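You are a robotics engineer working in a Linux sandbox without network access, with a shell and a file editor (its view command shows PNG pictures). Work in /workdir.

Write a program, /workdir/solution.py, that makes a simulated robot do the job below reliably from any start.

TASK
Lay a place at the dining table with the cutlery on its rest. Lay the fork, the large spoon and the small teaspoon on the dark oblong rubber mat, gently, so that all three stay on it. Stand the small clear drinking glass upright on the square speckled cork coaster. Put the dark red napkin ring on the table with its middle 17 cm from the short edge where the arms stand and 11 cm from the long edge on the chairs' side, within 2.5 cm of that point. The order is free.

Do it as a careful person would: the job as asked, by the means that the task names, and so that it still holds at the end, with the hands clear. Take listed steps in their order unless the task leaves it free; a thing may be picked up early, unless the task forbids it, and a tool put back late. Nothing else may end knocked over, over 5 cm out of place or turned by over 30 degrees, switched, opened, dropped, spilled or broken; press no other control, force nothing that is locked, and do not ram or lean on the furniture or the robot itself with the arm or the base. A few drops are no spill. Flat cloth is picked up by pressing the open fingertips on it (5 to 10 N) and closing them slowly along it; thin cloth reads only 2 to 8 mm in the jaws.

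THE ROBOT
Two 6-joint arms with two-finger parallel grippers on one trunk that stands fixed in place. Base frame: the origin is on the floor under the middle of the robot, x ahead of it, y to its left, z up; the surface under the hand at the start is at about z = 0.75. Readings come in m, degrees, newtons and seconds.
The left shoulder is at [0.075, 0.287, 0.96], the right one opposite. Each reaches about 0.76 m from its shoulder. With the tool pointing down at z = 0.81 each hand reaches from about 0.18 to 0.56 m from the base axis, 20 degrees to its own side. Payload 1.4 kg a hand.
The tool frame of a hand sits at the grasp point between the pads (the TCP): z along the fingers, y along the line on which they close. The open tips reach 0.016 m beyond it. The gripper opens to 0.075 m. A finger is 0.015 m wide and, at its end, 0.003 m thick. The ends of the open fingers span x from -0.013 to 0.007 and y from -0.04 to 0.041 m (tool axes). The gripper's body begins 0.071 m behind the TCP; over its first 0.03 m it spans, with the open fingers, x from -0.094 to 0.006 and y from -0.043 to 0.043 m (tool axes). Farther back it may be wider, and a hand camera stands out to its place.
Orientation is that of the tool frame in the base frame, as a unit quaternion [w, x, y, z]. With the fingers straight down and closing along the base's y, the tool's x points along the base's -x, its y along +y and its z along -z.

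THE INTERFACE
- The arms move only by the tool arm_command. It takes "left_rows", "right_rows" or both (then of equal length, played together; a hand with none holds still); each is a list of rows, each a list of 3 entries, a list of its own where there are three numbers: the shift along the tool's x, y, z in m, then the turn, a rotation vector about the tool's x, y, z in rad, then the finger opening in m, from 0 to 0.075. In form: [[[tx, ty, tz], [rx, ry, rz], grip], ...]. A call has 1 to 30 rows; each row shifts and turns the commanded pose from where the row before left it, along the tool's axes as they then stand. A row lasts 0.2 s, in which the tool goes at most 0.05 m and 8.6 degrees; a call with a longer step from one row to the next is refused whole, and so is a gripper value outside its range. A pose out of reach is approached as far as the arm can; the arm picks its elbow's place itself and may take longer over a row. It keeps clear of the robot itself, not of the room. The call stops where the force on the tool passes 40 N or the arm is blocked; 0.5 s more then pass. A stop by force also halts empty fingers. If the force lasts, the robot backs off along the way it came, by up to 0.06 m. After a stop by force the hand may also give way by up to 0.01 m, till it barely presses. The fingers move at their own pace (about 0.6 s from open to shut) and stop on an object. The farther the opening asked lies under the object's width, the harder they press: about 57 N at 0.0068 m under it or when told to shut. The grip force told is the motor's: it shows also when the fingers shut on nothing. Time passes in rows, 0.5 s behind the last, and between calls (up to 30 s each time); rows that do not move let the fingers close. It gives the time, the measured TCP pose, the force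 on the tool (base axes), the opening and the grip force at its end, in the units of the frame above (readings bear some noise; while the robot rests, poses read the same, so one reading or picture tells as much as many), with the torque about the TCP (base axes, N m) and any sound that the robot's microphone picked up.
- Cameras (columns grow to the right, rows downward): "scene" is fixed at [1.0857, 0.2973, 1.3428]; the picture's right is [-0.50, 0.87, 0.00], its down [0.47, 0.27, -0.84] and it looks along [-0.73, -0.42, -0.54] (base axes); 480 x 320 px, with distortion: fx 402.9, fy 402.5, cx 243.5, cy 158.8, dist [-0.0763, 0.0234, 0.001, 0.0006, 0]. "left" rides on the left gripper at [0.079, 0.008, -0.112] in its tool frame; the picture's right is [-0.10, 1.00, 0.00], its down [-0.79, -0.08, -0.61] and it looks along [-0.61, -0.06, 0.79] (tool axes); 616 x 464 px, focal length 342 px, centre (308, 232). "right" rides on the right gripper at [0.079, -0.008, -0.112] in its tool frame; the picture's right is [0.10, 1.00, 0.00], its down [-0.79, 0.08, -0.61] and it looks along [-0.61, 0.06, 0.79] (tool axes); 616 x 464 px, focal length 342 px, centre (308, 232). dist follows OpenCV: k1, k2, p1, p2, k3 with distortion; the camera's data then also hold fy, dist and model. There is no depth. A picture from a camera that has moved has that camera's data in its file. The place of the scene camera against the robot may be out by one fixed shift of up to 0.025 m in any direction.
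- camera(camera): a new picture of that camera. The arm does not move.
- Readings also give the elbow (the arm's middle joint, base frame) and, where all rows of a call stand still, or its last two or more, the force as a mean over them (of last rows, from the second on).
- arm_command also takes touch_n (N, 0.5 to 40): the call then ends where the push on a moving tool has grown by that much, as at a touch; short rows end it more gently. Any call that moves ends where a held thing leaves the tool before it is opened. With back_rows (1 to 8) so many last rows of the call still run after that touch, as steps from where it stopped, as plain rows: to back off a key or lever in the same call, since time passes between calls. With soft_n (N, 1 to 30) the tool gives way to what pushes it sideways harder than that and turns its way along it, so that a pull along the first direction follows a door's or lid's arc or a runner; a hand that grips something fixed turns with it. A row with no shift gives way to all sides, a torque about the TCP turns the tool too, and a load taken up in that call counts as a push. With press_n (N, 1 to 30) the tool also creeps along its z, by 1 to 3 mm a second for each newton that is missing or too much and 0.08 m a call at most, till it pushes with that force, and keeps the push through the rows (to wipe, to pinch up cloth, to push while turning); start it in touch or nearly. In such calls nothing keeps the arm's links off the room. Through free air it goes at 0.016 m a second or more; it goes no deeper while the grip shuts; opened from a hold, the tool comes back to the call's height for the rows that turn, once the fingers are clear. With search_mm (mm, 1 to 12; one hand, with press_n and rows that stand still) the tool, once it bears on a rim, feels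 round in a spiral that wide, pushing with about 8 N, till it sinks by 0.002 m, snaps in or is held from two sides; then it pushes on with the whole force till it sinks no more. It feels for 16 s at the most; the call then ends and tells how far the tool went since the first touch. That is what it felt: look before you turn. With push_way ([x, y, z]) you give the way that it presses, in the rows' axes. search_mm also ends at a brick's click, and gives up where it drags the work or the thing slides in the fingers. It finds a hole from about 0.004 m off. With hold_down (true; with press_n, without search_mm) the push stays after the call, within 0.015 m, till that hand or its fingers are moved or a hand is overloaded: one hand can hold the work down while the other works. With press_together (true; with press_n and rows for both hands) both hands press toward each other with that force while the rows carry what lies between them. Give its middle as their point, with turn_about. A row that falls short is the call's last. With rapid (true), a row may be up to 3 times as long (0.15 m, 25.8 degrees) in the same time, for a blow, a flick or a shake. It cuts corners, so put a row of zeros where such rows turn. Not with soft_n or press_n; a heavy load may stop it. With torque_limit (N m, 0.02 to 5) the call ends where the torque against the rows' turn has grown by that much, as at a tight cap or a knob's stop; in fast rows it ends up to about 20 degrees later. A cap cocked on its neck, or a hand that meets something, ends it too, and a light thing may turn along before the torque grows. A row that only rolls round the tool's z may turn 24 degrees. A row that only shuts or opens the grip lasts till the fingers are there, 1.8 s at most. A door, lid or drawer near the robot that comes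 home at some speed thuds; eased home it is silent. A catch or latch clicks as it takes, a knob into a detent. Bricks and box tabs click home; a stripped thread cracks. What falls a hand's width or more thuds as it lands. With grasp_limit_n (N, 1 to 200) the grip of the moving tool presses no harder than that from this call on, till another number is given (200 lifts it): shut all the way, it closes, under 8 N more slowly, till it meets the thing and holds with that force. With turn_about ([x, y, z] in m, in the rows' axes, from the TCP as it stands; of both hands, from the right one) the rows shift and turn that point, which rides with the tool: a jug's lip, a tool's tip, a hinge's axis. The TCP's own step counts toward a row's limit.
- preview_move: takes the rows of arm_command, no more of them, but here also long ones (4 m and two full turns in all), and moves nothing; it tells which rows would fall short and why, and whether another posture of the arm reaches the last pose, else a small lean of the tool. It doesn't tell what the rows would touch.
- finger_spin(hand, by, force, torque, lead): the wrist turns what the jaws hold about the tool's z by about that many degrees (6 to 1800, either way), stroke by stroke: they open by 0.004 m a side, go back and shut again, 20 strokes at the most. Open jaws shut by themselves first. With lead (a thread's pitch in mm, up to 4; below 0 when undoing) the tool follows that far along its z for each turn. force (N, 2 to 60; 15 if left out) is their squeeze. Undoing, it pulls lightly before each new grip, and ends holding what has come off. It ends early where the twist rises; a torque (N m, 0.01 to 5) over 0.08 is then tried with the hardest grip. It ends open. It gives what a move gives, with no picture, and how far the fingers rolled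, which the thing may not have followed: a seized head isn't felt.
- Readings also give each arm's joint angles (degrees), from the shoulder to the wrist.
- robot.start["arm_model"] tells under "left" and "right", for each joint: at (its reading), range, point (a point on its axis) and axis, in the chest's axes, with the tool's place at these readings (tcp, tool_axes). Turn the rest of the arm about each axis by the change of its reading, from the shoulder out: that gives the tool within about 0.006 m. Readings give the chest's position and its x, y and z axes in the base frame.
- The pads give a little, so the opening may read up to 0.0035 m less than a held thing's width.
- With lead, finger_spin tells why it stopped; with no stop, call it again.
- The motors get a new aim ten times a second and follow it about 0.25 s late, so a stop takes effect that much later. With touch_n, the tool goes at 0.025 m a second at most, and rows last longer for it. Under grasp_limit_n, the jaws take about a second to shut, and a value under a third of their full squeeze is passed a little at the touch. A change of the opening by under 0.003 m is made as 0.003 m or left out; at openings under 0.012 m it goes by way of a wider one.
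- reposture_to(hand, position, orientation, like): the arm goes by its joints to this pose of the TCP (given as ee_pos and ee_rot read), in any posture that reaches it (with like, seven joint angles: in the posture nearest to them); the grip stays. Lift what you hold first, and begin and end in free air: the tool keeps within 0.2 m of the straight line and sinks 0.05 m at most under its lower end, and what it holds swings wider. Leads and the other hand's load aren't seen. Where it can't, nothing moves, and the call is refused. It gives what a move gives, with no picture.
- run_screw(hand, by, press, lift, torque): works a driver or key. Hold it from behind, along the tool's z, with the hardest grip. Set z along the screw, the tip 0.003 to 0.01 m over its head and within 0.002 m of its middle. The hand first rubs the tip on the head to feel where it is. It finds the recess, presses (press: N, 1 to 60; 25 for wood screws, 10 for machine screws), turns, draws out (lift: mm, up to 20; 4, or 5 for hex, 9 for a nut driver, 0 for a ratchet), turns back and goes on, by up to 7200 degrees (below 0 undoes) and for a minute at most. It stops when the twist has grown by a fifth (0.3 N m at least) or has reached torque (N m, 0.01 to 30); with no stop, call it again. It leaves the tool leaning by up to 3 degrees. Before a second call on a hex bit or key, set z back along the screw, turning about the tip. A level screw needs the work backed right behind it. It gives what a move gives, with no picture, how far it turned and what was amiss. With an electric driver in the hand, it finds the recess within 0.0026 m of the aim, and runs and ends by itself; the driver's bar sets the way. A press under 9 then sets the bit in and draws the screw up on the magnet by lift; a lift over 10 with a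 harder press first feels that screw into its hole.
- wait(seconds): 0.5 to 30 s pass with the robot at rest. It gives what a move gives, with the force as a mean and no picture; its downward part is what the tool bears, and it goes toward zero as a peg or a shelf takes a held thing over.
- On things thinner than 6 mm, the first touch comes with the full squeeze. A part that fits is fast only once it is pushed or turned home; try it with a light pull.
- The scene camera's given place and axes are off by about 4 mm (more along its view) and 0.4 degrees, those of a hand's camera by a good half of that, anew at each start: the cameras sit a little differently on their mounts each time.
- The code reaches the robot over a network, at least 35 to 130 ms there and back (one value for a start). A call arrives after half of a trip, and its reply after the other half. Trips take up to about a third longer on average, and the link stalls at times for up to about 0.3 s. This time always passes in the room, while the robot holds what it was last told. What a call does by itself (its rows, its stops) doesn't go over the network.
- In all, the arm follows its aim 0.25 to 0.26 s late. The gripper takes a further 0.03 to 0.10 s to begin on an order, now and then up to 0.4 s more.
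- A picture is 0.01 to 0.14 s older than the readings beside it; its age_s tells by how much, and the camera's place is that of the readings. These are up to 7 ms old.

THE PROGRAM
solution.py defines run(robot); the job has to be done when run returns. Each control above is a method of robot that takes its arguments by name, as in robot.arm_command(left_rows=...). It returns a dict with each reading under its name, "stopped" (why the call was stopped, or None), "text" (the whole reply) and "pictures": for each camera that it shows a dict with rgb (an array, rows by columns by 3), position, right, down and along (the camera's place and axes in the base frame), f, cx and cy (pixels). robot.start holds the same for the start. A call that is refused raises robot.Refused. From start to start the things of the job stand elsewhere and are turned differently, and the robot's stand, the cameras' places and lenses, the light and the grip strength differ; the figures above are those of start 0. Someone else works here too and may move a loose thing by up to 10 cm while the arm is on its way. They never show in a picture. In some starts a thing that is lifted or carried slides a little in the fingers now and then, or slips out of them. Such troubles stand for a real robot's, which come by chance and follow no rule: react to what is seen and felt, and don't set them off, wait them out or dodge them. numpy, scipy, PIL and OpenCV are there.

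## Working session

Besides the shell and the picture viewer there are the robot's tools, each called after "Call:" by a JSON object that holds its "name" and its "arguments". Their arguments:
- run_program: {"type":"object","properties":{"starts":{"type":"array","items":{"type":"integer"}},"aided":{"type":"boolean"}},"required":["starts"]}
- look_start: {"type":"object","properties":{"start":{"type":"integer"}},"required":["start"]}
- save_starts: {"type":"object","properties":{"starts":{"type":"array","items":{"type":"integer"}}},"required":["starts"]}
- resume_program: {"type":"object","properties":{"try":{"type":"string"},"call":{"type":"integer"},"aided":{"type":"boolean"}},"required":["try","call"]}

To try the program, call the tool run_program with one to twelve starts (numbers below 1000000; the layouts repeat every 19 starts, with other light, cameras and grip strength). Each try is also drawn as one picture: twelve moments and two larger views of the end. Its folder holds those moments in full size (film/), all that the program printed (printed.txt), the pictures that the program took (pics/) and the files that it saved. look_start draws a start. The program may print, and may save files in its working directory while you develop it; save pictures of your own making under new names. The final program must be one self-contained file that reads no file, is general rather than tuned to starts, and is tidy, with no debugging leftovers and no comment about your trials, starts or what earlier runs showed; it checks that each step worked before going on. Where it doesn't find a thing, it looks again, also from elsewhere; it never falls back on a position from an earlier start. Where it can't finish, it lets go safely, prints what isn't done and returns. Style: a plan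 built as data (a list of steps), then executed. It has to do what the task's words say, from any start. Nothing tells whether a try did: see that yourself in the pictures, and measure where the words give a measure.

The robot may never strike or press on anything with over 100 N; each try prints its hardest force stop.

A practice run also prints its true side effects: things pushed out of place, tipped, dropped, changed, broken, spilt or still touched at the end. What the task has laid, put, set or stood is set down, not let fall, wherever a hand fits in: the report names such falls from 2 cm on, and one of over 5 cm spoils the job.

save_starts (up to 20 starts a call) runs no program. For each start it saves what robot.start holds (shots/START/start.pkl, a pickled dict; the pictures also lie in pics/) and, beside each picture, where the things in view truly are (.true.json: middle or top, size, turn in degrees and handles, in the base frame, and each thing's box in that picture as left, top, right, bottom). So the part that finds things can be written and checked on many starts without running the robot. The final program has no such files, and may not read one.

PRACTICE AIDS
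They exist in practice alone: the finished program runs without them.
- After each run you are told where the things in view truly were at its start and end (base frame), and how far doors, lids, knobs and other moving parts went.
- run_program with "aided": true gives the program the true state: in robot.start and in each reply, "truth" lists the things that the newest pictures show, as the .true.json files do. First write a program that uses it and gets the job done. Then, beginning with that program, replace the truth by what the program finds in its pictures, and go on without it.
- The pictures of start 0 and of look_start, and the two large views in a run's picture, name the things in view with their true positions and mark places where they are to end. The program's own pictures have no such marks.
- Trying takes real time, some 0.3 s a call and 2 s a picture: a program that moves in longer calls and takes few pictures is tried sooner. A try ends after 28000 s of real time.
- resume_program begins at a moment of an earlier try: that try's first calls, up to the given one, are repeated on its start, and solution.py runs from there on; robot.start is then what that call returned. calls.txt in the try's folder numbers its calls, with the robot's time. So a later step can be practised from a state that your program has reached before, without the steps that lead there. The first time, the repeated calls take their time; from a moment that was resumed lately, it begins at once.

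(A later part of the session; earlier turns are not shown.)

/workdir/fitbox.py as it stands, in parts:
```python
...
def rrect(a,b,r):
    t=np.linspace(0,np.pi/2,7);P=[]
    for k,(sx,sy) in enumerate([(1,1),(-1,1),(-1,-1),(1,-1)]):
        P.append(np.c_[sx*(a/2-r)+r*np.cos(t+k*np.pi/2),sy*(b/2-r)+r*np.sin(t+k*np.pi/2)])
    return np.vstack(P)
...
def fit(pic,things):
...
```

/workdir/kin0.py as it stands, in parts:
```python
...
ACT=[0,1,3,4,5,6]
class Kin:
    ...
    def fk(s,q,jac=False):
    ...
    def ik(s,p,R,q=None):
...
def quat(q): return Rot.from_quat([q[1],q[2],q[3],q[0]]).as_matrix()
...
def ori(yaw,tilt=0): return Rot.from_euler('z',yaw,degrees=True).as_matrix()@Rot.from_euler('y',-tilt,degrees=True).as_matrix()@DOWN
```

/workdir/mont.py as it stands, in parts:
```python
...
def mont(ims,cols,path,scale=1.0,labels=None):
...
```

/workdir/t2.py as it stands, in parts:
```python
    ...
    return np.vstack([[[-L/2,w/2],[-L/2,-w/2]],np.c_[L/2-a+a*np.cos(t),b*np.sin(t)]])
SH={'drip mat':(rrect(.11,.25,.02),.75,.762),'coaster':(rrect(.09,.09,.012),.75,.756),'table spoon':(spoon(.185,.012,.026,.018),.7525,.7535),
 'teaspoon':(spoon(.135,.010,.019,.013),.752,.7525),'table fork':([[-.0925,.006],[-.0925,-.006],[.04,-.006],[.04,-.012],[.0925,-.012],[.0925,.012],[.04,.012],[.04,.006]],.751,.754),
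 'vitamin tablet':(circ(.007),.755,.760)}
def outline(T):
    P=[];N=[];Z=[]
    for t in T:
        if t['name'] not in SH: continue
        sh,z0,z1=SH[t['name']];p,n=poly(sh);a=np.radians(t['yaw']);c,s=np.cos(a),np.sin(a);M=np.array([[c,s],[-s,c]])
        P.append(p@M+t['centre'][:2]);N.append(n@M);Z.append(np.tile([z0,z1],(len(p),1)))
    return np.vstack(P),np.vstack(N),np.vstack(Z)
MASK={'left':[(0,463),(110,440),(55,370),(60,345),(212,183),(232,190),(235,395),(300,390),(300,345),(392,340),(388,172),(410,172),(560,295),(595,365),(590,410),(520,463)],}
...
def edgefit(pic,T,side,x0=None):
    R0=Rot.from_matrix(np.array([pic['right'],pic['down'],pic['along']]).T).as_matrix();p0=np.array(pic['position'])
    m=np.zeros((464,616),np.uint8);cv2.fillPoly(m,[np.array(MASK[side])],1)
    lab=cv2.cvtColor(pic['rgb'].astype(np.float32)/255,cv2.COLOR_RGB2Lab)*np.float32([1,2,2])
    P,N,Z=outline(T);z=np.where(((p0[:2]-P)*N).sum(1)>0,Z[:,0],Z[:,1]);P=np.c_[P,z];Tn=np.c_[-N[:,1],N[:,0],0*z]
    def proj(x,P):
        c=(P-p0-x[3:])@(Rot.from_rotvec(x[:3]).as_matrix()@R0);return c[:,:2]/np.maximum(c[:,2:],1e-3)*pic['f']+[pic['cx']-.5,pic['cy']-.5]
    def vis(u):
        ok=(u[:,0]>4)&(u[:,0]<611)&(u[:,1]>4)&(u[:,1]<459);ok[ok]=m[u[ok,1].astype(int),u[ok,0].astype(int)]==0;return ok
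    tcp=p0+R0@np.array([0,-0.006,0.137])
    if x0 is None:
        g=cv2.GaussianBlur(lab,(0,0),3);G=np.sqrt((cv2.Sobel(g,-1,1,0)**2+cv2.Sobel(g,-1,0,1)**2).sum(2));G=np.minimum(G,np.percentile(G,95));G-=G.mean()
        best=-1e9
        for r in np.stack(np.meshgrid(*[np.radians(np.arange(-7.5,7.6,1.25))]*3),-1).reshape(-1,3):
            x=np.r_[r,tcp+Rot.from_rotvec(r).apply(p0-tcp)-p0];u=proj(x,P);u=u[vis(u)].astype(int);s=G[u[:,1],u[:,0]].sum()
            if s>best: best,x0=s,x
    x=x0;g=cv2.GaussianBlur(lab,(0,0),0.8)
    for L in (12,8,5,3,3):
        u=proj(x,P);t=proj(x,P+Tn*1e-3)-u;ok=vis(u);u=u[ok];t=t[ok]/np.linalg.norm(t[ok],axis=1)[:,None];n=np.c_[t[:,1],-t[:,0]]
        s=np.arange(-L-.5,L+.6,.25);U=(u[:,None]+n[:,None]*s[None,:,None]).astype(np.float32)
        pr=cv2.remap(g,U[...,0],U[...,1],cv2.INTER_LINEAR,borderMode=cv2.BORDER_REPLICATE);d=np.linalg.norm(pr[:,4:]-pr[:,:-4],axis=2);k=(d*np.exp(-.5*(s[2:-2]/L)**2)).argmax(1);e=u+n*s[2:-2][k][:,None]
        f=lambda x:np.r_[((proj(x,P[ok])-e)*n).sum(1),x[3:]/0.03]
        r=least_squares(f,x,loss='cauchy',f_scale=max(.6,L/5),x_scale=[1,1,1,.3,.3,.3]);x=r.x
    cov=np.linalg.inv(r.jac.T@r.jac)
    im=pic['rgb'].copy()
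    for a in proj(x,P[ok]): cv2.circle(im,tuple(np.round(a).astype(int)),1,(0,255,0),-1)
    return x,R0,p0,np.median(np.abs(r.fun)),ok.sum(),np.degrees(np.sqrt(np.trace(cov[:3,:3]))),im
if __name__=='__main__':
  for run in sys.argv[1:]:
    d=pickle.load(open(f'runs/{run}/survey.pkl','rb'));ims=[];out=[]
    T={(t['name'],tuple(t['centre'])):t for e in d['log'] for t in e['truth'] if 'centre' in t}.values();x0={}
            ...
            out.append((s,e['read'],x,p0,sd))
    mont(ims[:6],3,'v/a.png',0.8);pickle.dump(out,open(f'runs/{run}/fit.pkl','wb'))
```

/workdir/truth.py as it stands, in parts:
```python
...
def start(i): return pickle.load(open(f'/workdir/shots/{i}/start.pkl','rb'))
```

View /workdir/v/a.png

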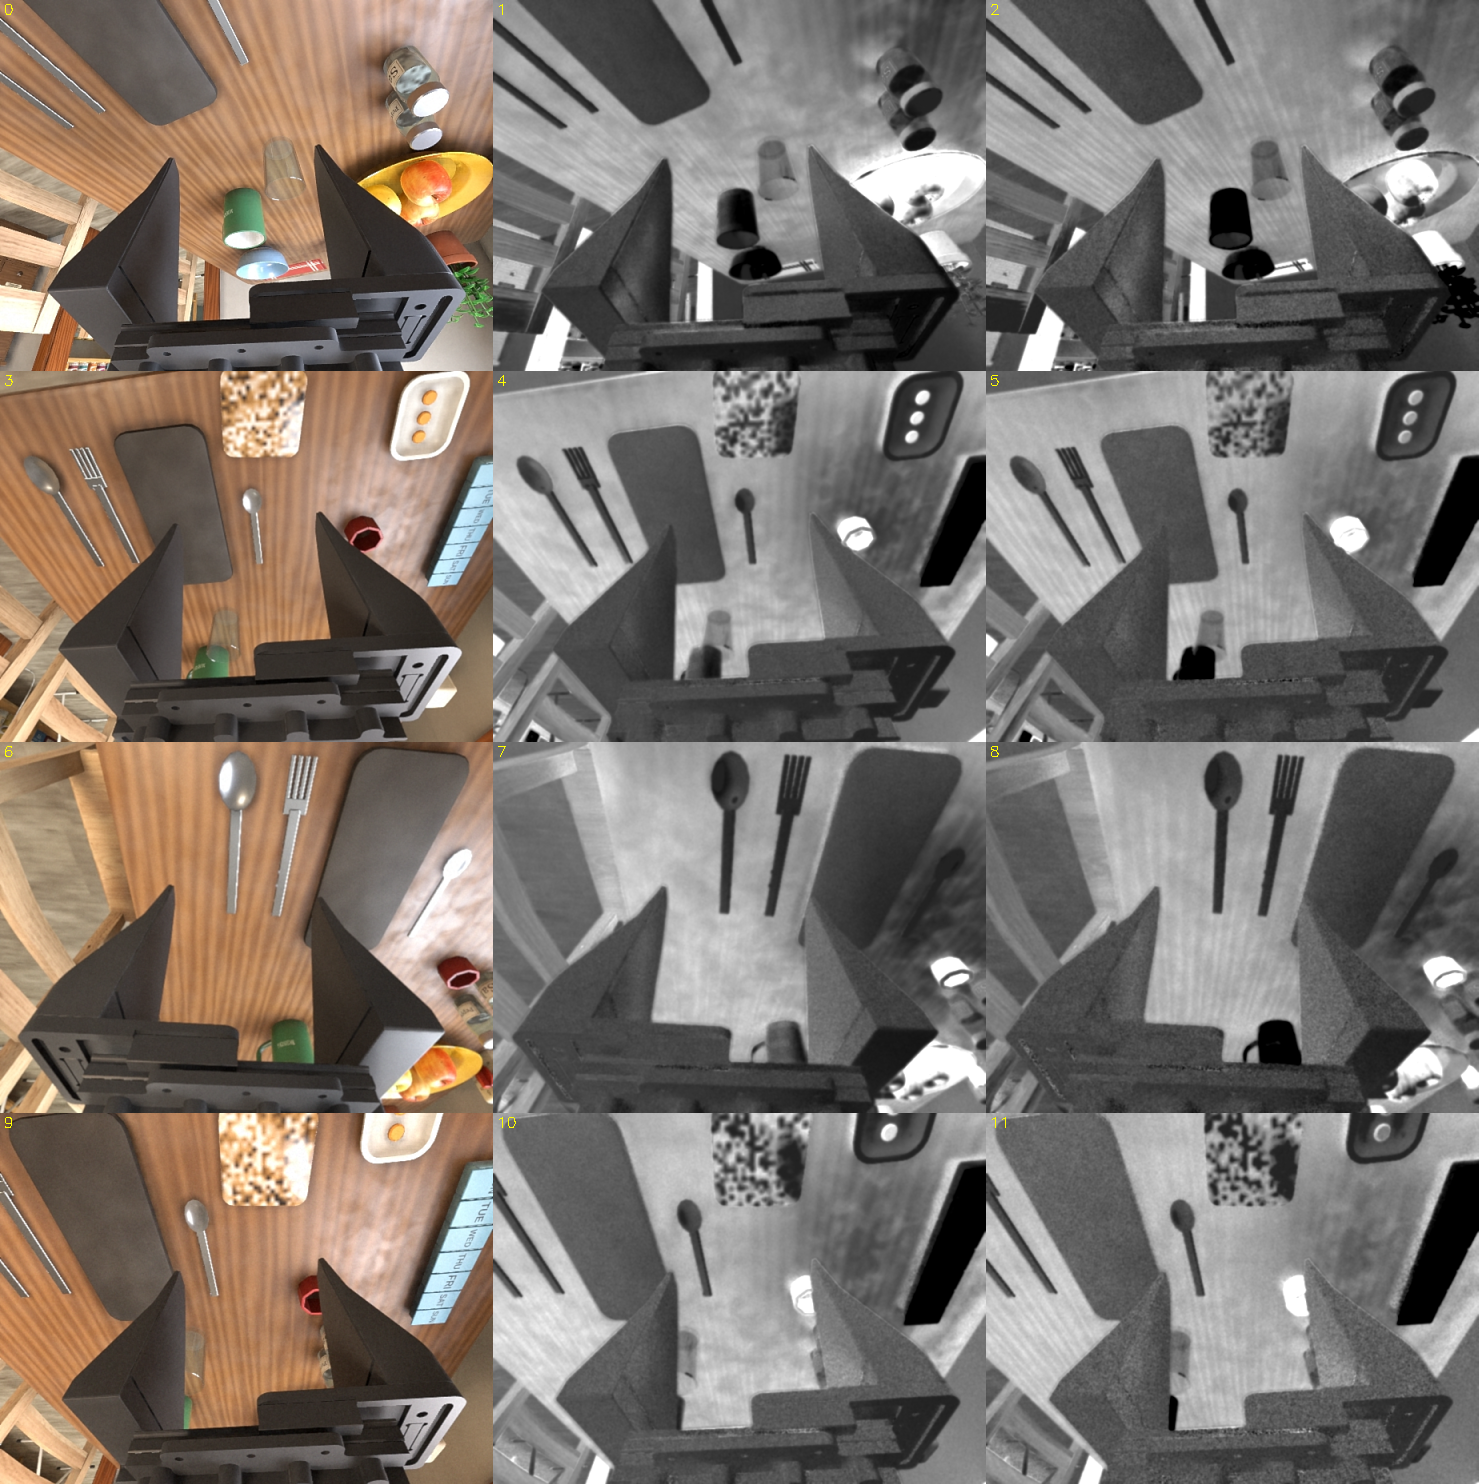

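```bash
cd /workdir; cat > t5.py <<'E'
from t2 import *
def edges(pic,T,side,R,p,L):
    m=np.zeros((464,616),np.uint8);cv2.fillPoly(m,[np.array(MASK[side])],1)
    f=np.log(cv2.GaussianBlur(pic['rgb'].astype(np.float32),(0,0),0.7)+8);g=np.dstack([f[...,0]-f[...,1],f[...,1]])
    out=[]
    for t in T:
        if t['name'] not in SH or 'tablet' in t['name']: continue
        P,N,Z=outline([t]);z=np.where(((p[:2]-P)*N).sum(1)>0,Z[:,0],Z[:,1]);P=np.c_[P,z];Tn=np.c_[N,0*z]
        pr=lambda P:(lambda c:c[:,:2]/np.maximum(c[:,2:],1e-3)*pic['f']+[pic['cx']-.5,pic['cy']-.5])((P-p)@R)
        u=pr(P);tt=pr(P+np.c_[-N[:,1],N[:,0],0*z]*1e-3)-u;o=pr(P+Tn*1e-3)-u
        ok=(u[:,0]>6)&(u[:,0]<609)&(u[:,1]>6)&(u[:,1]<457);ok[ok]=m[u[ok,1].astype(int),u[ok,0].astype(int)]==0
        if ok.sum()<5: continue
        u=u[ok];tt=tt[ok]/np.linalg.norm(tt[ok],axis=1)[:,None];n=np.c_[tt[:,1],-tt[:,0]];n*=np.sign((n*o[ok]).sum(1))[:,None]
        s=np.arange(-L-1,L+1.1,.25);U=(u[:,None]+n[:,None]*s[None,:,None]).astype(np.float32)
        q=cv2.remap(g,U[...,0],U[...,1],cv2.INTER_LINEAR,borderMode=cv2.BORDER_REPLICATE);d=q[:,8:]-q[:,:-8]
        d=-d[...,1]*.3 if t['name']=='coaster' else d[...,0]
        k=(d*np.exp(-.25*(s[4:-4]/L)**2)).argmax(1);e=u+n*s[4:-4][k][:,None];good=d.max(1)>0.05
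        out.append((t['name'],P[ok][good],e[good],n[good],(z==Z[:,0])[ok][good]))
    return out
def resid(pic,E,R,p):
    P=np.vstack([e[1] for e in E]);u=np.vstack([e[2] for e in E]);n=np.vstack([e[3] for e in E])
    c=(P-p)@R;return ((c[:,:2]/c[:,2:]*pic['f']+[pic['cx']-.5,pic['cy']-.5]-u)*n).sum(1)
def campose(pic): return Rot.from_matrix(np.array([pic['right'],pic['down'],pic['along']]).T).as_matrix(),np.array(pic['position'])
def fitrun(run):
    d=pickle.load(open(f'runs/{run}/survey.pkl','rb'));out=[];x0={}
    T=list({(t['name'],tuple(t['centre'])):t for e in d['log'] for t in e['truth'] if 'centre' in t}.values())
    for k,e in enumerate(d['log']):
        s=e['side'];pic=e['pic'];tcp=np.array(e['read'][s+'_ee_pos']);Rt=quat(e['read'][s+'_ee_rot']);R0,p0=campose(pic)
        if s in x0: r=Rt@x0[s];x=np.r_[r,tcp+Rot.from_rotvec(r).apply(p0-tcp)-p0]
        else: x=edgefit(pic,T,s)[0]
        pose=lambda x:(Rot.from_rotvec(x[:3]).as_matrix()@R0,p0+x[3:])
        try:
          for L in (22,14,8,5,3,3):
            E=edges(pic,T,s,*pose(x),L)
            r=least_squares(lambda x:np.r_[resid(pic,E,*pose(x)),x[3:]/0.01,x[:3]/.1],x,loss='cauchy',f_scale=max(.6,L/5),x_scale=[1,1,1,.3,.3,.3]);x=r.x
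        except ValueError: continue
        x0.setdefault(s,Rt.T@x[:3]);sd=np.degrees(np.sqrt(np.trace(np.linalg.inv(r.jac.T@r.jac)[:3,:3])))
        out.append(dict(k=k,side=s,read=e['read'],pic={a:b for a,b in pic.items() if a!='rgb'},E=E,pose=pose(x),x=x,sd=sd,med=np.median(np.abs(r.fun))))
    pickle.dump((d['start'],out),open(f'runs/{run}/fit.pkl','wb'));return out
if __name__=='__main__':
  B={}
  for run in sys.argv[1:]:
    out=fitrun(run);print([(o['k'],round(float(o['med']),2),round(float(o['sd']),1)) for o in out])
    for o in out:
        if o['sd']<.4:
            for E in o['E']:
                r=resid(o['pic'],[E],*o['pose'])
                for fc in (True,False): B.setdefault((E[0],fc),[]).extend(r[E[4]==fc])
  for k,v in sorted(B.items()): print(k,np.round(np.percentile(v,[25,50,75]),2),len(v))
E
python3 t5.py 003_start0 003_start6
```

```text
[(0, 0.51, 0.3), (1, 0.67, 0.3), (2, 0.72, 0.4), (3, 0.52, 0.6), (4, 0.48, 0.8), (5, 0.38, 1.8), (7, 0.62, 0.7), (8, 0.49, 0.8), (9, 0.51, 0.3), (10, 0.81, 0.4), (11, 0.67, 0.3), (12, 0.5, 0.5), (13, 0.29, 1.7), (14, 0.73, 0.3), (15, 0.51, 0.3), (16, 0.45, 0.3), (17, 0.49, 0.3), (18, 0.29, 0.7), (19, 0.27, 0.5), (20, 0.29, 0.7), (21, 0.25, 3.1), (23, 0.45, 0.5), (24, 0.27, 0.4), (25, 0.47, 0.3), (26, 0.29, 0.4), (27, 0.69, 0.3), (28, 0.71, 0.8), (29, 0.27, 0.7), (30, 0.54, 0.4), (31, 0.48, 0.4)]
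[(0, 0.52, 0.3), (1, 0.51, 0.3), (2, 0.71, 0.4), (3, 0.49, 0.4), (4, 0.49, 0.9), (5, 0.29, 1.2), (7, 0.4, 0.3), (8, 0.5, 0.4), (9, 0.51, 0.6), (10, 0.44, 0.2), (11, 0.25, 0.4), (12, 0.48, 0.6), (13, 0.27, 0.4), (14, 0.46, 0.4), (15, 0.52, 0.3), (16, 0.45, 0.9), (17, 0.49, 0.3), (18, 0.48, 2.2), (19, 0.27, 1.0), (20, 0.29, 0.8), (21, 0.66, 3.2), (22, 0.0, 9.9), (23, 0.27, 0.9), (24, 0.28, 0.5), (25, 0.41, 0.8), (26, 0.45, 0.8), (27, 0.53, 0.3), (28, 0.29, 0.6), (29, 0.26, 0.9), (30, 0.28, 0.5), (31, 0.32, 1.1)]
('coaster', False) [-0.19  0.27  0.92] 620
('coaster', True) [-0.43  0.02  0.51] 430
('drip mat', False) [0.22 0.78 1.99] 1612
('drip mat', True) [0.49 1.49 2.25] 1266
('table fork', False) [-0.25  0.05  0.52] 1018
('table fork', True) [-0.02  0.24  0.5 ] 924
('table spoon', False) [-0.72 -0.23  0.22] 827
('table spoon', True) [-0.28 -0.02  0.48] 807
('teaspoon', False) [-0.75 -0.24  0.02] 621
('teaspoon', True) [-0.41 -0.    0.43] 671
```

```bash
cd /workdir; cat > t6.py <<'E'
from t5 import *
from scipy.sparse import lil_matrix
O=[]
for run in sys.argv[1:]:
    st,out=pickle.load(open(f'runs/{run}/fit.pkl','rb'))
    d=pickle.load(open(f'runs/{run}/survey.pkl','rb'));T={t['name']:t for e in d['log'] for t in e['truth'] if 'centre' in t}
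    for o in out:
        if o['sd']<.55: o['T']=T;O.append(o)
names=['drip mat','coaster','table fork','table spoon','teaspoon']
for o in O:
    o['N']=[];o['C']=[]
    for E in o['E']:
        t=o['T'][E[0]];P,N,Z=outline([t]);k=np.linalg.norm(E[1][:,None,:2]-P[None],axis=2).argmin(1);N=N[k];a=np.radians(t['yaw']);nx=np.abs(N@[np.cos(a),np.sin(a)])
        o['N'].append(N);o['C'].append(np.where(nx>.98,0,np.where(nx<.05,1,2)))
def res(x):
    sp=x[:25].reshape(5,5);r=[]
    for i,o in enumerate(O):
        y=x[28+6*i:34+6*i];R,p=o['pose'];EE=[]
        for E,N,C in zip(o['E'],o['N'],o['C']):
            s=sp[names.index(E[0])];P=E[1]+np.c_[N*s[C][:,None],np.where(E[4],s[3],s[4])]*1e-3;EE.append((E[0],P,E[2],E[3]))
        pic=dict(o['pic']);pic['f']=pic['f']+x[25];pic['cx']+=x[26];pic['cy']+=x[27]
        r.append(resid(pic,EE,Rot.from_rotvec(y[:3]*1e-2).as_matrix()@R,p+y[3:]*1e-3))
    return np.r_[np.concatenate(r),x[:25]*np.r_[[.2]*10,[.2,.2,.2,10,10]*3],x[25:28]*.3]
r=least_squares(res,np.zeros(28+6*len(O)),loss='soft_l1',f_scale=.5,max_nfev=25)
for n,s in zip(names,r.x[:25].reshape(5,5)): print(n,s)
print(r.x[25:28],np.median(np.abs(r.fun)))
E
time python3 t6.py 003_start0 003_start6
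```

```text
drip mat [-0.84 -1.28 -1.53  3.36 -2.38]
coaster [-0.12  0.21  0.    3.15 -1.93]
table fork [ 0.06  0.07 -0.    0.09 -1.44]
table spoon [-0.5   0.02 -0.09 -0.46 -0.01]
teaspoon [-0.49 -0.2   0.25  0.01  0.6 ]
[-1.16  0.48 -0.84] 0.29326897041106675
real	0m13.930s
user	0m17.892s
sys	0m0.315s
```

```bash
cd /workdir; python3 - <<'E'
import re
s=open('t2.py').read()
s=s.replace("(rrect(.11,.25,.02),.75,.762)","(rrect(.108,.2475,.02),.7534,.7596)").replace("(rrect(.09,.09,.012),.75,.756)","(rrect(.09,.09,.012),.753,.7545)").replace("]],.751,.754)","]],.751,.7526)")
open('t2.py','w').write(s)
E
python3 t5.py 003_start0 003_start6 >/dev/null
cat > t7.py <<'E'
from t5 import *
def feats(k,q):
    p,R,J,P=k.fk(q,True);A=J[3:].T;g=np.array([0,0,-1.])
    hand=p+R@np.array([-.04,0,-.13]);fore=(P[2]+P[3])/2;up=(P[1]+P[2])/2
    tau=np.zeros(6)
    for j in range(6):
        for m,c,upto in ((1.3,hand,5),(1.0,fore,2),(1.2,up,1)):
            if j<=upto: tau[j]+=A[j]@np.cross(c-P[j],g*9.81*m)
    return tau
def test(run,side,use,verbose=False):
    st,out=pickle.load(open(f'runs/{run}/fit.pkl','rb'));k=Kin(st,side);O=[o for o in out if o['side']==side and o['sd']<1]
    for o in O:
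        o['q']=np.radians(np.array(o['read'][side+'_joint angles'])[ACT]);o['tau']=feats(k,o['q']);_,_,o['J'],_=k.fk(o['q'],True)
        o['tcp']=np.array(o['read'][side+'_ee_pos']);o['Rt']=quat(o['read'][side+'_ee_rot'])
    def pose(o,x):
        dq=np.radians(x[6:12]*('o' in use)+x[12:18]*o['tau']*('s' in use)+x[18:24]*np.tanh(o['tau']/.2)*('b' in use));tw=o['J']@dq
        dR=Rot.from_rotvec(tw[3:]).as_matrix()@Rot.from_rotvec(o['Rt']@np.radians(x[:3])).as_matrix();R0,p0=campose(o['pic'])
        return dR@R0,o['tcp']+tw[:3]+o['Rt']@x[3:6]*1e-3+dR@(p0-o['tcp'])+x[24:27]*1e-3*('w' in use)
    f=lambda x:np.r_[np.concatenate([resid(o['pic'],o['E'],*pose(o,x)) for o in O]),x*np.r_[[.3]*3,[.5]*3,[2]*6,[2]*6,[2]*6,[.5]*3]]
    r=least_squares(f,np.zeros(27),loss='soft_l1',f_scale=1);x=r.x
    print(run,side,use,'med %.2f p90 %.2f'%tuple(np.percentile(np.abs(r.fun),[50,90])),'rot',x[:3].round(1),'tr',x[3:6].round(1),*[(n,x[a:a+6].round(2)) for n,a in (('o',6),('s',12),('b',18),('w',24)) if n in use])
    if verbose:
        for o in O:
            R,p=pose(o,x);Rf,pf=o['pose']
            print('   ',o['k'],np.degrees(Rot.from_matrix(Rf@R.T).as_rotvec()).round(1),((pf-p)*1e3).round(1),round(o['sd'],1),round(np.median(np.abs(resid(o['pic'],o['E'],R,p))),2),o['tau'].round(1))
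if __name__=='__main__':
  for run in sys.argv[1:]:
    for side in ('left','right'):
        for use in ('','o','s','os','osb'): test(run,side,use,use=='osb' and side=='left' and run.endswith('0'))
E
python3 t7.py 003_start0 003_start6
```

```text
003_start0 left  med 2.61 p90 8.04 rot [ 0.2 -3.   1.1] tr [-0.5  1.9  9.3]
003_start0 left o med 0.98 p90 2.42 rot [ 0.1 -0.6 -0.2] tr [ 2.7  0.8 -0.7] ('o', array([ 0.52,  0.3 ,  0.27, -1.95,  1.65, -0.93]))
003_start0 left s med 1.51 p90 4.61 rot [-1.  -1.9  0.9] tr [-3.1  3.2  7.7] ('s', array([ -0.  ,   0.03,  -0.14,  -0.08, -34.22,  -0.05]))
003_start0 left os med 0.73 p90 2.23 rot [-0.6  0.5 -0.9] tr [-0.6 -2.6  1.3] ('o', array([ 0.47, -3.86,  2.17, -3.41,  1.63, -1.49])) ('s', array([-0.  ,  0.24,  0.17, -0.36, -0.37, -0.06]))
003_start0 left osb med 0.71 p90 2.19 rot [-0.6  0.4 -2. ] tr [-1.1 -3.4  3.6] ('o', array([ 0.5 , -1.95,  1.12, -2.87,  1.69, -2.57])) ('s', array([ 0.  ,  0.24,  0.04,  2.29, -0.09, -0.05])) ('b', array([-0.  , -1.95,  1.12, -0.84, -0.67, -0.26]))
    0 [ 0.5 -0.3  0.1] [-3.4 -3.4  0.5] 0.3 0.55 [ 0.   5.4  4.4 -0.   0.   0. ]
    1 [ 0.6 -1.5  0.4] [-8.2 -5.8 -3.1] 0.2 0.5 [ 0.   6.9  4.4 -0.   0.  -0. ]
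    2 [ 0.3 -0.2  0.3] [-3.8 -1.9  1.8] 0.3 0.42 [ 0.   5.7  4.4 -0.1  0.   0. ]
    3 [ 0.4 -0.8  0.5] [-5.2 -2.4  0.1] 0.4 0.85 [ 0.   8.3  4.4 -0.   0.   0. ]
    4 [-0.4 -0.5  0.4] [-4.7  1.1 -2.8] 0.5 0.27 [ 0.   8.8  4.7  0.3 -0.  -0. ]
    7 [ 0.5 -1.5  0.5] [-7.4 -2.3 -0.5] 0.4 0.85 [ 0.  10.2  4.4 -0.   0.   0. ]
    8 [ 1.4 -1.5  0.5] [-7.  -6.6 -2.7] 0.5 0.6 [ 0.   8.7  4.3 -0.   0.   0. ]
    9 [ 0.3 -0.4  0.6] [-2.2 -3.4  0.2] 0.2 0.91 [ 0.   8.4  4.2 -0.1 -0.  -0. ]
    10 [ 0.6 -0.4  0.1] [-3.9 -3.9 -0. ] 0.3 1.27 [ 0.   6.8  4.1 -0.1  0.   0. ]
    11 [-0.1 -1.5  0.8] [-6.8 -1.2 -2.8] 0.2 0.83 [ 0.  10.2  4.4 -0.   0.  -0. ]
    12 [-0.3 -1.1  0.5] [-5.2  0.3 -2.4] 0.5 0.43 [ 0.  10.5  4.9  0.4 -0.   0. ]
    14 [0.6 0.2 0.6] [-0.7 -5.1  1. ] 0.2 0.9 [ 0.   6.2  4.4 -0.  -0.  -0. ]
    15 [ 0.3 -0.3  0.1] [-2.8 -3.3  0.4] 0.3 1.13 [ 0.   5.4  4.4 -0.   0.   0. ]
003_start0 right  med 2.27 p90 6.69 rot [-1.2  1.   6.1] tr [ 1.4 -8.5 -1.1]
003_start0 right o med 0.96 p90 2.44 rot [-0.5  0.1  5.4] tr [-0.6  2.3 -8.7] ('o', array([-1.27,  1.72, -0.87,  1.14, -0.7 , -0.31]))
003_start0 right s med 1.19 p90 3.90 rot [-1.3 -0.1  6.3] tr [ -2.4  -4.5 -11.3] ('s', array([  0.  ,   0.11,   0.23,  -0.04, -11.03,  -0.04]))
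003_start0 right os med 0.95 p90 2.35 rot [-0.7 -0.1  5.2] tr [  0.8   1.6 -12.6] ('o', array([-1.31,  3.15, -3.28,  0.64, -0.72, -0.18])) ('s', array([ 0.  , -0.09,  0.54, -0.91,  4.25, -0.06]))
003_start0 right osb med 0.93 p90 2.34 rot [-0.7 -0.2  5.4] tr [ 0.3  1.6 -9.5] ('o', array([-1.26,  1.54, -1.56,  1.33, -0.68, -0.4 ])) ('s', array([-0.  , -0.09,  0.36,  3.85,  0.01, -0.06])) ('b', array([ 0.  ,  1.53, -1.56, -1.56,  0.19, -0.35]))
003_start6 left  med 1.86 p90 8.10 rot [-1.9 -2.2  4.3] tr [0.7 1.1 1.6]
003_start6 left o med 0.77 p90 2.18 rot [-0.3 -0.2  3.6] tr [ 1.9  3.4 -5. ] ('o', array([ 0.54,  0.7 , -0.13, -1.22,  1.72,  0.26]))
003_start6 left s med 1.16 p90 4.23 rot [-1.8 -0.6  3.9] tr [4.1 3.8 6.3] ('s', array([-0.  ,  0.01, -0.31,  1.99, 17.27,  0.02]))
003_start6 left os med 0.76 p90 2.11 rot [-0.3 -0.1  4.6] tr [ 1.9  4.5 -5.1] ('o', array([ 0.59,  0.5 , -1.41, -1.58,  1.73,  1.25])) ('s', array([ 0.  ,  0.  ,  0.38, -0.33,  2.07, -0.01]))
003_start6 left osb med 0.75 p90 2.12 rot [-0.3 -0.1  5.4] tr [ 1.9  5.1 -4.8] ('o', array([ 0.58,  0.26, -0.71, -1.5 ,  1.72,  2.09])) ('s', array([ 0.  , -0.  ,  0.36,  0.29,  0.04, -0.  ])) ('b', array([ 0.  ,  0.26, -0.71, -0.23,  0.28, -0.03]))
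003_start6 right  med 2.97 p90 11.50 rot [1.7 2.6 1.7] tr [  8.9 -12.1  -1.6]
003_start6 right o med 1.30 p90 3.64 rot [  0.5   0.5 -30.2] tr [  3.  -18.7  -6.8] ('o', array([-0.52,  2.12, -2.17,  3.36,  2.52, 30.7 ]))
003_start6 right s med 1.92 p90 7.59 rot [ 1.  -2.4  2. ] tr [  1.2  -6.8 -11.1] ('s', array([  0.  ,   0.02,   0.78,  -0.79, -42.28,  -0.08]))
003_start6 right os med 1.41 p90 3.37 rot [-0.2 -0.2 -3.3] tr [  5.4  -0.9 -21.6] ('o', array([-0.72,  7.72, -7.38,  2.77,  1.72,  3.52])) ('s', array([-0.  , -0.32,  0.98, -2.14, -0.25, -0.06]))
003_start6 right osb med 1.39 p90 3.32 rot [-0.2 -0.3  0. ] tr [  4.9   1.4 -16. ] ('o', array([-0.72,  3.82, -3.55,  4.11,  1.64,  0.21])) ('s', array([ 0.  , -0.3 ,  0.6 ,  5.  ,  0.  , -0.06])) ('b', array([ 0.  ,  3.82, -3.55, -2.31, -0.61, -0.41]))
```

```bash
cd /workdir; cat kin0.py > solution.py; cat >> solution.py <<'E'
import pickle
def run(robot):
    st={'r':robot.start}; log=[]
    cmd={s:(np.array(robot.start[s+'_ee_pos']),quat(robot.start[s+'_ee_rot'])) for s in ('left','right')}
    kin={s:Kin(robot.start,s) for s in cmd}
    def move(side,p,R,grip=0.075):
        p0,R0=cmd[side]; p=np.array(p,float)
        rv=Rot.from_matrix(R0.T@R).as_rotvec()
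        n=int(max(1,np.ceil(np.linalg.norm(p-p0)/0.03),np.ceil(np.degrees(np.linalg.norm(rv))/7)))
        rows=[];Rc=R0
        for i in range(n):
            rows.append([list(Rc.T@(p-p0)/n),list(rv/n),grip]); Rc=Rc@Rot.from_rotvec(rv/n).as_matrix()
        r=robot.arm_command(**{side+'_rows':rows+[[[0,0,0],[0,0,0],grip]]*2}); st['r']=r; cmd[side]=(p,R)
        if r['stopped'] or any('reach' in k for k in r): print(side,p,r['stopped'],[ (k,v) for k,v in r.items() if 'reach' in k])
    def shot(side):
        r=robot.camera(camera=side)
        log.append(dict(side=side,pic=r['pictures'][side],read={k:v for k,v in st['r'].items() if k[:4] in ('left','righ')}))
    move('right',[0.30,-0.25,0.98],ori(0))
    move('right',[0.33,-0.13,0.93],ori(75,50))
    for yaw,g in ((0,.075),(0,.02),(-90,.075),(-90,.02),(60,0.075)):
        move('left',[0.38,0.12,0.86],ori(yaw),g); shot('right')
    move('right',[0.30,-0.30,0.98],ori(0))
    move('left',[0.33,0.15,0.95],ori(0))
    for g in (0.075,0.06,0.045,0.03,0.012):
        move('left',[0.33,0.15,0.95],ori(0),g); shot('left')
        move('right',[0.33,-0.2,0.95],ori(0),g); shot('right')
    move('left',[0.33,0.15,0.90],ori(0))
    f=open('prev.txt','w')
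    p0,R0=cmd['left']
    for p in ([0.242,0.132,0.81],[0.287,0.22,0.81]):
      for tilt in (30,45):
        for yaw in range(-150,91,15):
            R=ori(yaw,tilt)
            r=robot.preview_move(left_rows=[[list(R0.T@(np.array(p)-p0)),list(Rot.from_matrix(R0.T@R).as_rotvec()),0.06]])
            q=kin['left'].ik(np.array(p),R)
            print(p,tilt,yaw,None if q is None else np.degrees(q).round(),r['text'][22:150].split('(row 1:')[-1],file=f)
    f.close()
    pickle.dump(dict(start=robot.start,log=log),open('survey.pkl','wb'))
E
```

```text
(no output)
```

Call:
{"name": "run_program", "arguments": {"starts": [8]}}

```text
start 8: the program ran to its end; ended at 51 s after 103 calls; force stops 0; side effects: none; picture: runs/004_start8/film.png
truly, at the start (base frame, m): table fork middle [0.35, -0.12, 0.752], turned -180.0 degrees; drip mat middle [0.37, -0.02, 0.756], turned 90.0 degrees; table spoon middle [0.35, -0.18, 0.753], turned -180.0 degrees; teaspoon middle [0.4, 0.08, 0.752], turned -180.0 degrees; napkin ring middle [0.45, 0.177, 0.765], turned -136.0 degrees; left table setting top [0.52, -0.13, 0.75], turned 90.0 degrees; juice glass middle [0.541, 0.15, 0.793], turned 40.0 degrees; coaster middle [0.242, 0.132, 0.753], turned 170.0 degrees; vitamin tablet middle [0.29, 0.28, 0.757], turned 0.0 degrees; vitamin tablet middle [0.27, 0.28, 0.757], turned 0.0 degrees; vitamin dish middle [0.27, 0.28, 0.757], turned 0.0 degrees; mon lid middle [0.34, 0.377, 0.772], turned to -0.0 degrees (shut 0.0, open 110.0); tue lid middle [0.37, 0.377, 0.772], turned to -0.0 degrees (shut 0.0, open 110.0); salt shaker middle [0.55, 0.25, 0.792], turned 0.0 degrees; wed lid middle [0.4, 0.377, 0.772], turned to -0.0 degrees (shut 0.0, open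 110.0); thu lid middle [0.43, 0.377, 0.772], turned to -0.0 degrees (shut 0.0, open 110.0)
truly, at the end (base frame, m): table fork middle [0.35, -0.12, 0.752], turned -180.0 degrees; drip mat middle [0.37, -0.02, 0.756], turned 90.0 degrees; table spoon middle [0.35, -0.18, 0.753], turned -180.0 degrees; teaspoon middle [0.4, 0.08, 0.752], turned -180.0 degrees; napkin ring middle [0.45, 0.177, 0.765], turned -136.0 degrees; left table setting top [0.52, -0.13, 0.75], turned 90.0 degrees; juice glass middle [0.541, 0.15, 0.793], turned 40.0 degrees; coaster middle [0.242, 0.132, 0.753], turned 170.0 degrees; vitamin tablet middle [0.29, 0.28, 0.757], turned 0.0 degrees; vitamin tablet middle [0.27, 0.28, 0.757], turned 0.0 degrees; vitamin dish middle [0.27, 0.28, 0.757], turned 0.0 degrees; mon lid middle [0.34, 0.377, 0.772], turned to -0.0 degrees (shut 0.0, open 110.0); salt shaker middle [0.55, 0.25, 0.792], turned 0.0 degrees; tue lid middle [0.37, 0.377, 0.772], turned to -0.0 degrees (shut 0.0, open 110.0); wed lid middle [0.4, 0.377, 0.772], turned to -0.0 degrees (shut 0.0, open 110.0); thu lid middle [0.43, 0.377, 0.772], turned to -0.0 degrees (shut 0.0, open 110.0)
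truly, parts that move: mon lid turns from 0 (shut) to 110 (open) degrees: -0 at the start, -0 to -0 on the way, -0 at the end; tue lid turns from 0 (shut) to 110 (open) degrees: -0 at the start, -0 to -0 on the way, -0 at the end; wed lid turns from 0 (shut) to 110 (open) degrees: -0 at the start, -0 to -0 on the way, -0 at the end; thu lid turns from 0 (shut) to 110 (open) degrees: -0 at the start, -0 to -0 on the way, -0 at the end
```

```bash
cd /workdir; cat runs/004_start8/printed.txt; sed 's/ short by.*degrees//; s/(1 is at the shoulder)//' runs/004_start8/prev.txt | cut -c1-125; python3 -c "
import pickle; from mont import *
d=pickle.load(open('runs/004_start8/survey.pkl','rb'))
L=d['log']
mont([e['pic']['rgb'] for e in L[:5]+[L[7],L[11],L[13],L[14]]],3,'v/a.png',0.9)
"
```

```text
[0.242, 0.132, 0.81] 30 -150 None 
[0.242, 0.132, 0.81] 30 -135 [  32.   12.  134.   41.   61. -104.] 
[0.242, 0.132, 0.81] 30 -120 [ 32.   8. 139.  32.  60. -87.] 
[0.242, 0.132, 0.81] 30 -105 [ 33.   3. 144.  22.  62. -70.] 
[0.242, 0.132, 0.81] 30 -90 [ 34.  -1. 149.  14.  66. -52.] 
[0.242, 0.132, 0.81] 30 -75 [ 36.  -4. 153.   6.  72. -35.] 
[0.242, 0.132, 0.81] 30 -60 [ 39.  -5. 155.   2.  80. -18.] 
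[0.242, 0.132, 0.81] 30 -45 [ 42.  -6. 156.  -0.  89.  -2.]  the arm would meet the robot's body;; no clear posture reaches t
[0.242, 0.132, 0.81] 30 -30 [ 45.  -6. 156.   1.  98.  13.]  the arm would meet the robot's body;; no clear posture reaches t
[0.242, 0.132, 0.81] 30 -15 [ 48.  -4. 154.   5. 106.  30.] 
[0.242, 0.132, 0.81] 30 0 [ 51.  -2. 150.  11. 113.  47.] 
[0.242, 0.132, 0.81] 30 15 [ 52.   2. 146.  20. 117.  64.] 
[0.242, 0.132, 0.81] 30 30 [ 53.   6. 141.  29. 120.  82.]  the arm would meet the robot's body;; no clear posture reaches th
[0.242, 0.132, 0.81] 30 45 [ 53.  11. 135.  39. 120.  99.]  the arm would meet the robot's body;; no clear posture reaches th
[0.242, 0.132, 0.81] 30 60 [ 52.  15. 130.  47. 118. 115.] 
[0.242, 0.132, 0.81] 30 75 None  joint 6 at its end ;; no clear posture reaches the la
[0.242, 0.132, 0.81] 30 90 None  joint 6 at its end ;; no clear posture reaches the l
[0.242, 0.132, 0.81] 45 -150 None  joint 6 at its end ;; no clear posture reaches the l
[0.242, 0.132, 0.81] 45 -135 None 
[0.242, 0.132, 0.81] 45 -120 [  22.   13.  137.   37.   45. -101.] 
[0.242, 0.132, 0.81] 45 -105 [ 22.   6. 147.  20.  45. -80.] 
[0.242, 0.132, 0.81] 45 -90 [ 24.  -1. 156.   3.  50. -58.] 
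[0.242, 0.132, 0.81] 45 -75 [ 28.  -7. 164. -11.  59. -37.] 
[0.242, 0.132, 0.81] 45 -60 [ 34. -11. 169. -20.  72. -19.]  the arm would meet the robot's body;; no clear posture reaches t
[0.242, 0.132, 0.81] 45 -45 [ 41. -12. 171. -24.  88.  -2.]  the arm would meet the robot's body;; no clear posture reaches t
[0.242, 0.132, 0.81] 45 -30 [ 49. -11. 170. -22. 104.  14.]  the arm would meet the robot's body;; no clear posture reaches t
[0.242, 0.132, 0.81] 45 -15 [ 56.  -8. 166. -15. 118.  32.]  the arm would meet the robot's body;; no clear posture reaches t
[0.242, 0.132, 0.81] 45 0 [ 60.  -3. 159.  -2. 128.  51.]  the arm would meet the robot's body;; no clear posture reaches the
[0.242, 0.132, 0.81] 45 15 [ 63.   3. 150.  14. 134.  73.]  the arm would meet the robot's body;; no clear posture reaches th
[0.242, 0.132, 0.81] 45 30 [ 63.  11. 140.  32. 135.  94.]  the arm would meet the robot's body;; no clear posture reaches th
[0.242, 0.132, 0.81] 45 45 [ 62.  19. 131.  47. 132. 114.]  the arm would meet the robot's body;; no clear posture reaches th
[0.242, 0.132, 0.81] 45 60 None  the arm would meet the robot's body;; no clear posture reaches the last po
[0.242, 0.132, 0.81] 45 75 None  joint 6 at its end ;; no clear posture reaches the l
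[0.242, 0.132, 0.81] 45 90 None  joint 6 at its end ;; no clear posture reaches the l
[0.287, 0.22, 0.81] 30 -150 None  joint 6 at its end ;; no clear posture reaches the l
[0.287, 0.22, 0.81] 30 -135 None  joint 6 at its end ;; no clear posture reaches the la
[0.287, 0.22, 0.81] 30 -120 [   9.   13.  133.   46.   62. -114.] 
[0.287, 0.22, 0.81] 30 -105 [  9.   9. 138.  37.  60. -97.] 
[0.287, 0.22, 0.81] 30 -90 [  9.   4. 143.  28.  60. -80.] 
[0.287, 0.22, 0.81] 30 -75 [ 10.   0. 148.  18.  63. -62.] 
[0.287, 0.22, 0.81] 30 -60 [ 11.  -4. 152.  10.  68. -45.] 
[0.287, 0.22, 0.81] 30 -45 [ 14.  -6. 156.   4.  75. -28.] 
[0.287, 0.22, 0.81] 30 -30 [ 17.  -8. 157.   1.  84. -11.] 
[0.287, 0.22, 0.81] 30 -15 [ 20.  -8. 158.   0.  93.   5.] 
[0.287, 0.22, 0.81] 30 0 [ 24.  -7. 156.   3. 102.  21.] 
[0.287, 0.22, 0.81] 30 15 [ 27.  -5. 154.   8. 109.  37.] 
[0.287, 0.22, 0.81] 30 30 [ 29.  -2. 150.  15. 115.  55.] 
[0.287, 0.22, 0.81] 30 45 [ 30.   3. 145.  24. 119.  73.] 
[0.287, 0.22, 0.81] 30 60 [ 30.   7. 140.  33. 120.  90.] 
[0.287, 0.22, 0.81] 30 75 [ 30.  11. 135.  42. 119. 107.] 
[0.287, 0.22, 0.81] 30 90 None  joint 6 at its end ;; no clear posture reaches the la
[0.287, 0.22, 0.81] 45 -150 None  joint 6 at its end ;; no clear posture reaches the l
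[0.287, 0.22, 0.81] 45 -135 None  joint 6 at its end ;; no clear posture reaches the l
[0.287, 0.22, 0.81] 45 -120 None  joint 6 at its end ;; no clear posture reaches the la
[0.287, 0.22, 0.81] 45 -105 [  -1.   17.  134.   45.   47. -112.] 
[0.287, 0.22, 0.81] 45 -90 [ -2.   9. 143.  30.  45. -92.] 
[0.287, 0.22, 0.81] 45 -75 [ -1.   1. 153.  13.  47. -71.] 
[0.287, 0.22, 0.81] 45 -60 [  2.  -6. 161.  -3.  53. -49.] 
[0.287, 0.22, 0.81] 45 -45 [  6. -11. 168. -15.  64. -29.] 
[0.287, 0.22, 0.81] 45 -30 [ 14. -14. 172. -22.  78. -12.]  the arm would meet the robot's body;; no clear posture reaches th
[0.287, 0.22, 0.81] 45 -15 [ 22. -14. 172. -23.  95.   5.]  the arm would meet the robot's body;; no clear posture reaches th
[0.287, 0.22, 0.81] 45 0 [ 30. -12. 170. -19. 110.  22.]  the arm would meet the robot's body;; no clear posture reaches the 
[0.287, 0.22, 0.81] 45 15 [ 35.  -8. 164.  -9. 123.  41.]  the arm would meet the robot's body;; no clear posture reaches the
[0.287, 0.22, 0.81] 45 30 [ 39.  -2. 157.   6. 131.  62.]  the arm would meet the robot's body;; no clear posture reaches the
[0.287, 0.22, 0.81] 45 45 [ 40.   6. 147.  23. 135.  83.]  the arm would meet the robot's body;; no clear posture reaches the
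[0.287, 0.22, 0.81] 45 60 [ 40.  13. 138.  39. 134. 104.] 
[0.287, 0.22, 0.81] 45 75 None  joint 6 at its end ;; no clear posture reaches the la
[0.287, 0.22, 0.81] 45 90 None  joint 6 at its end ;; no clear posture reaches the l
```

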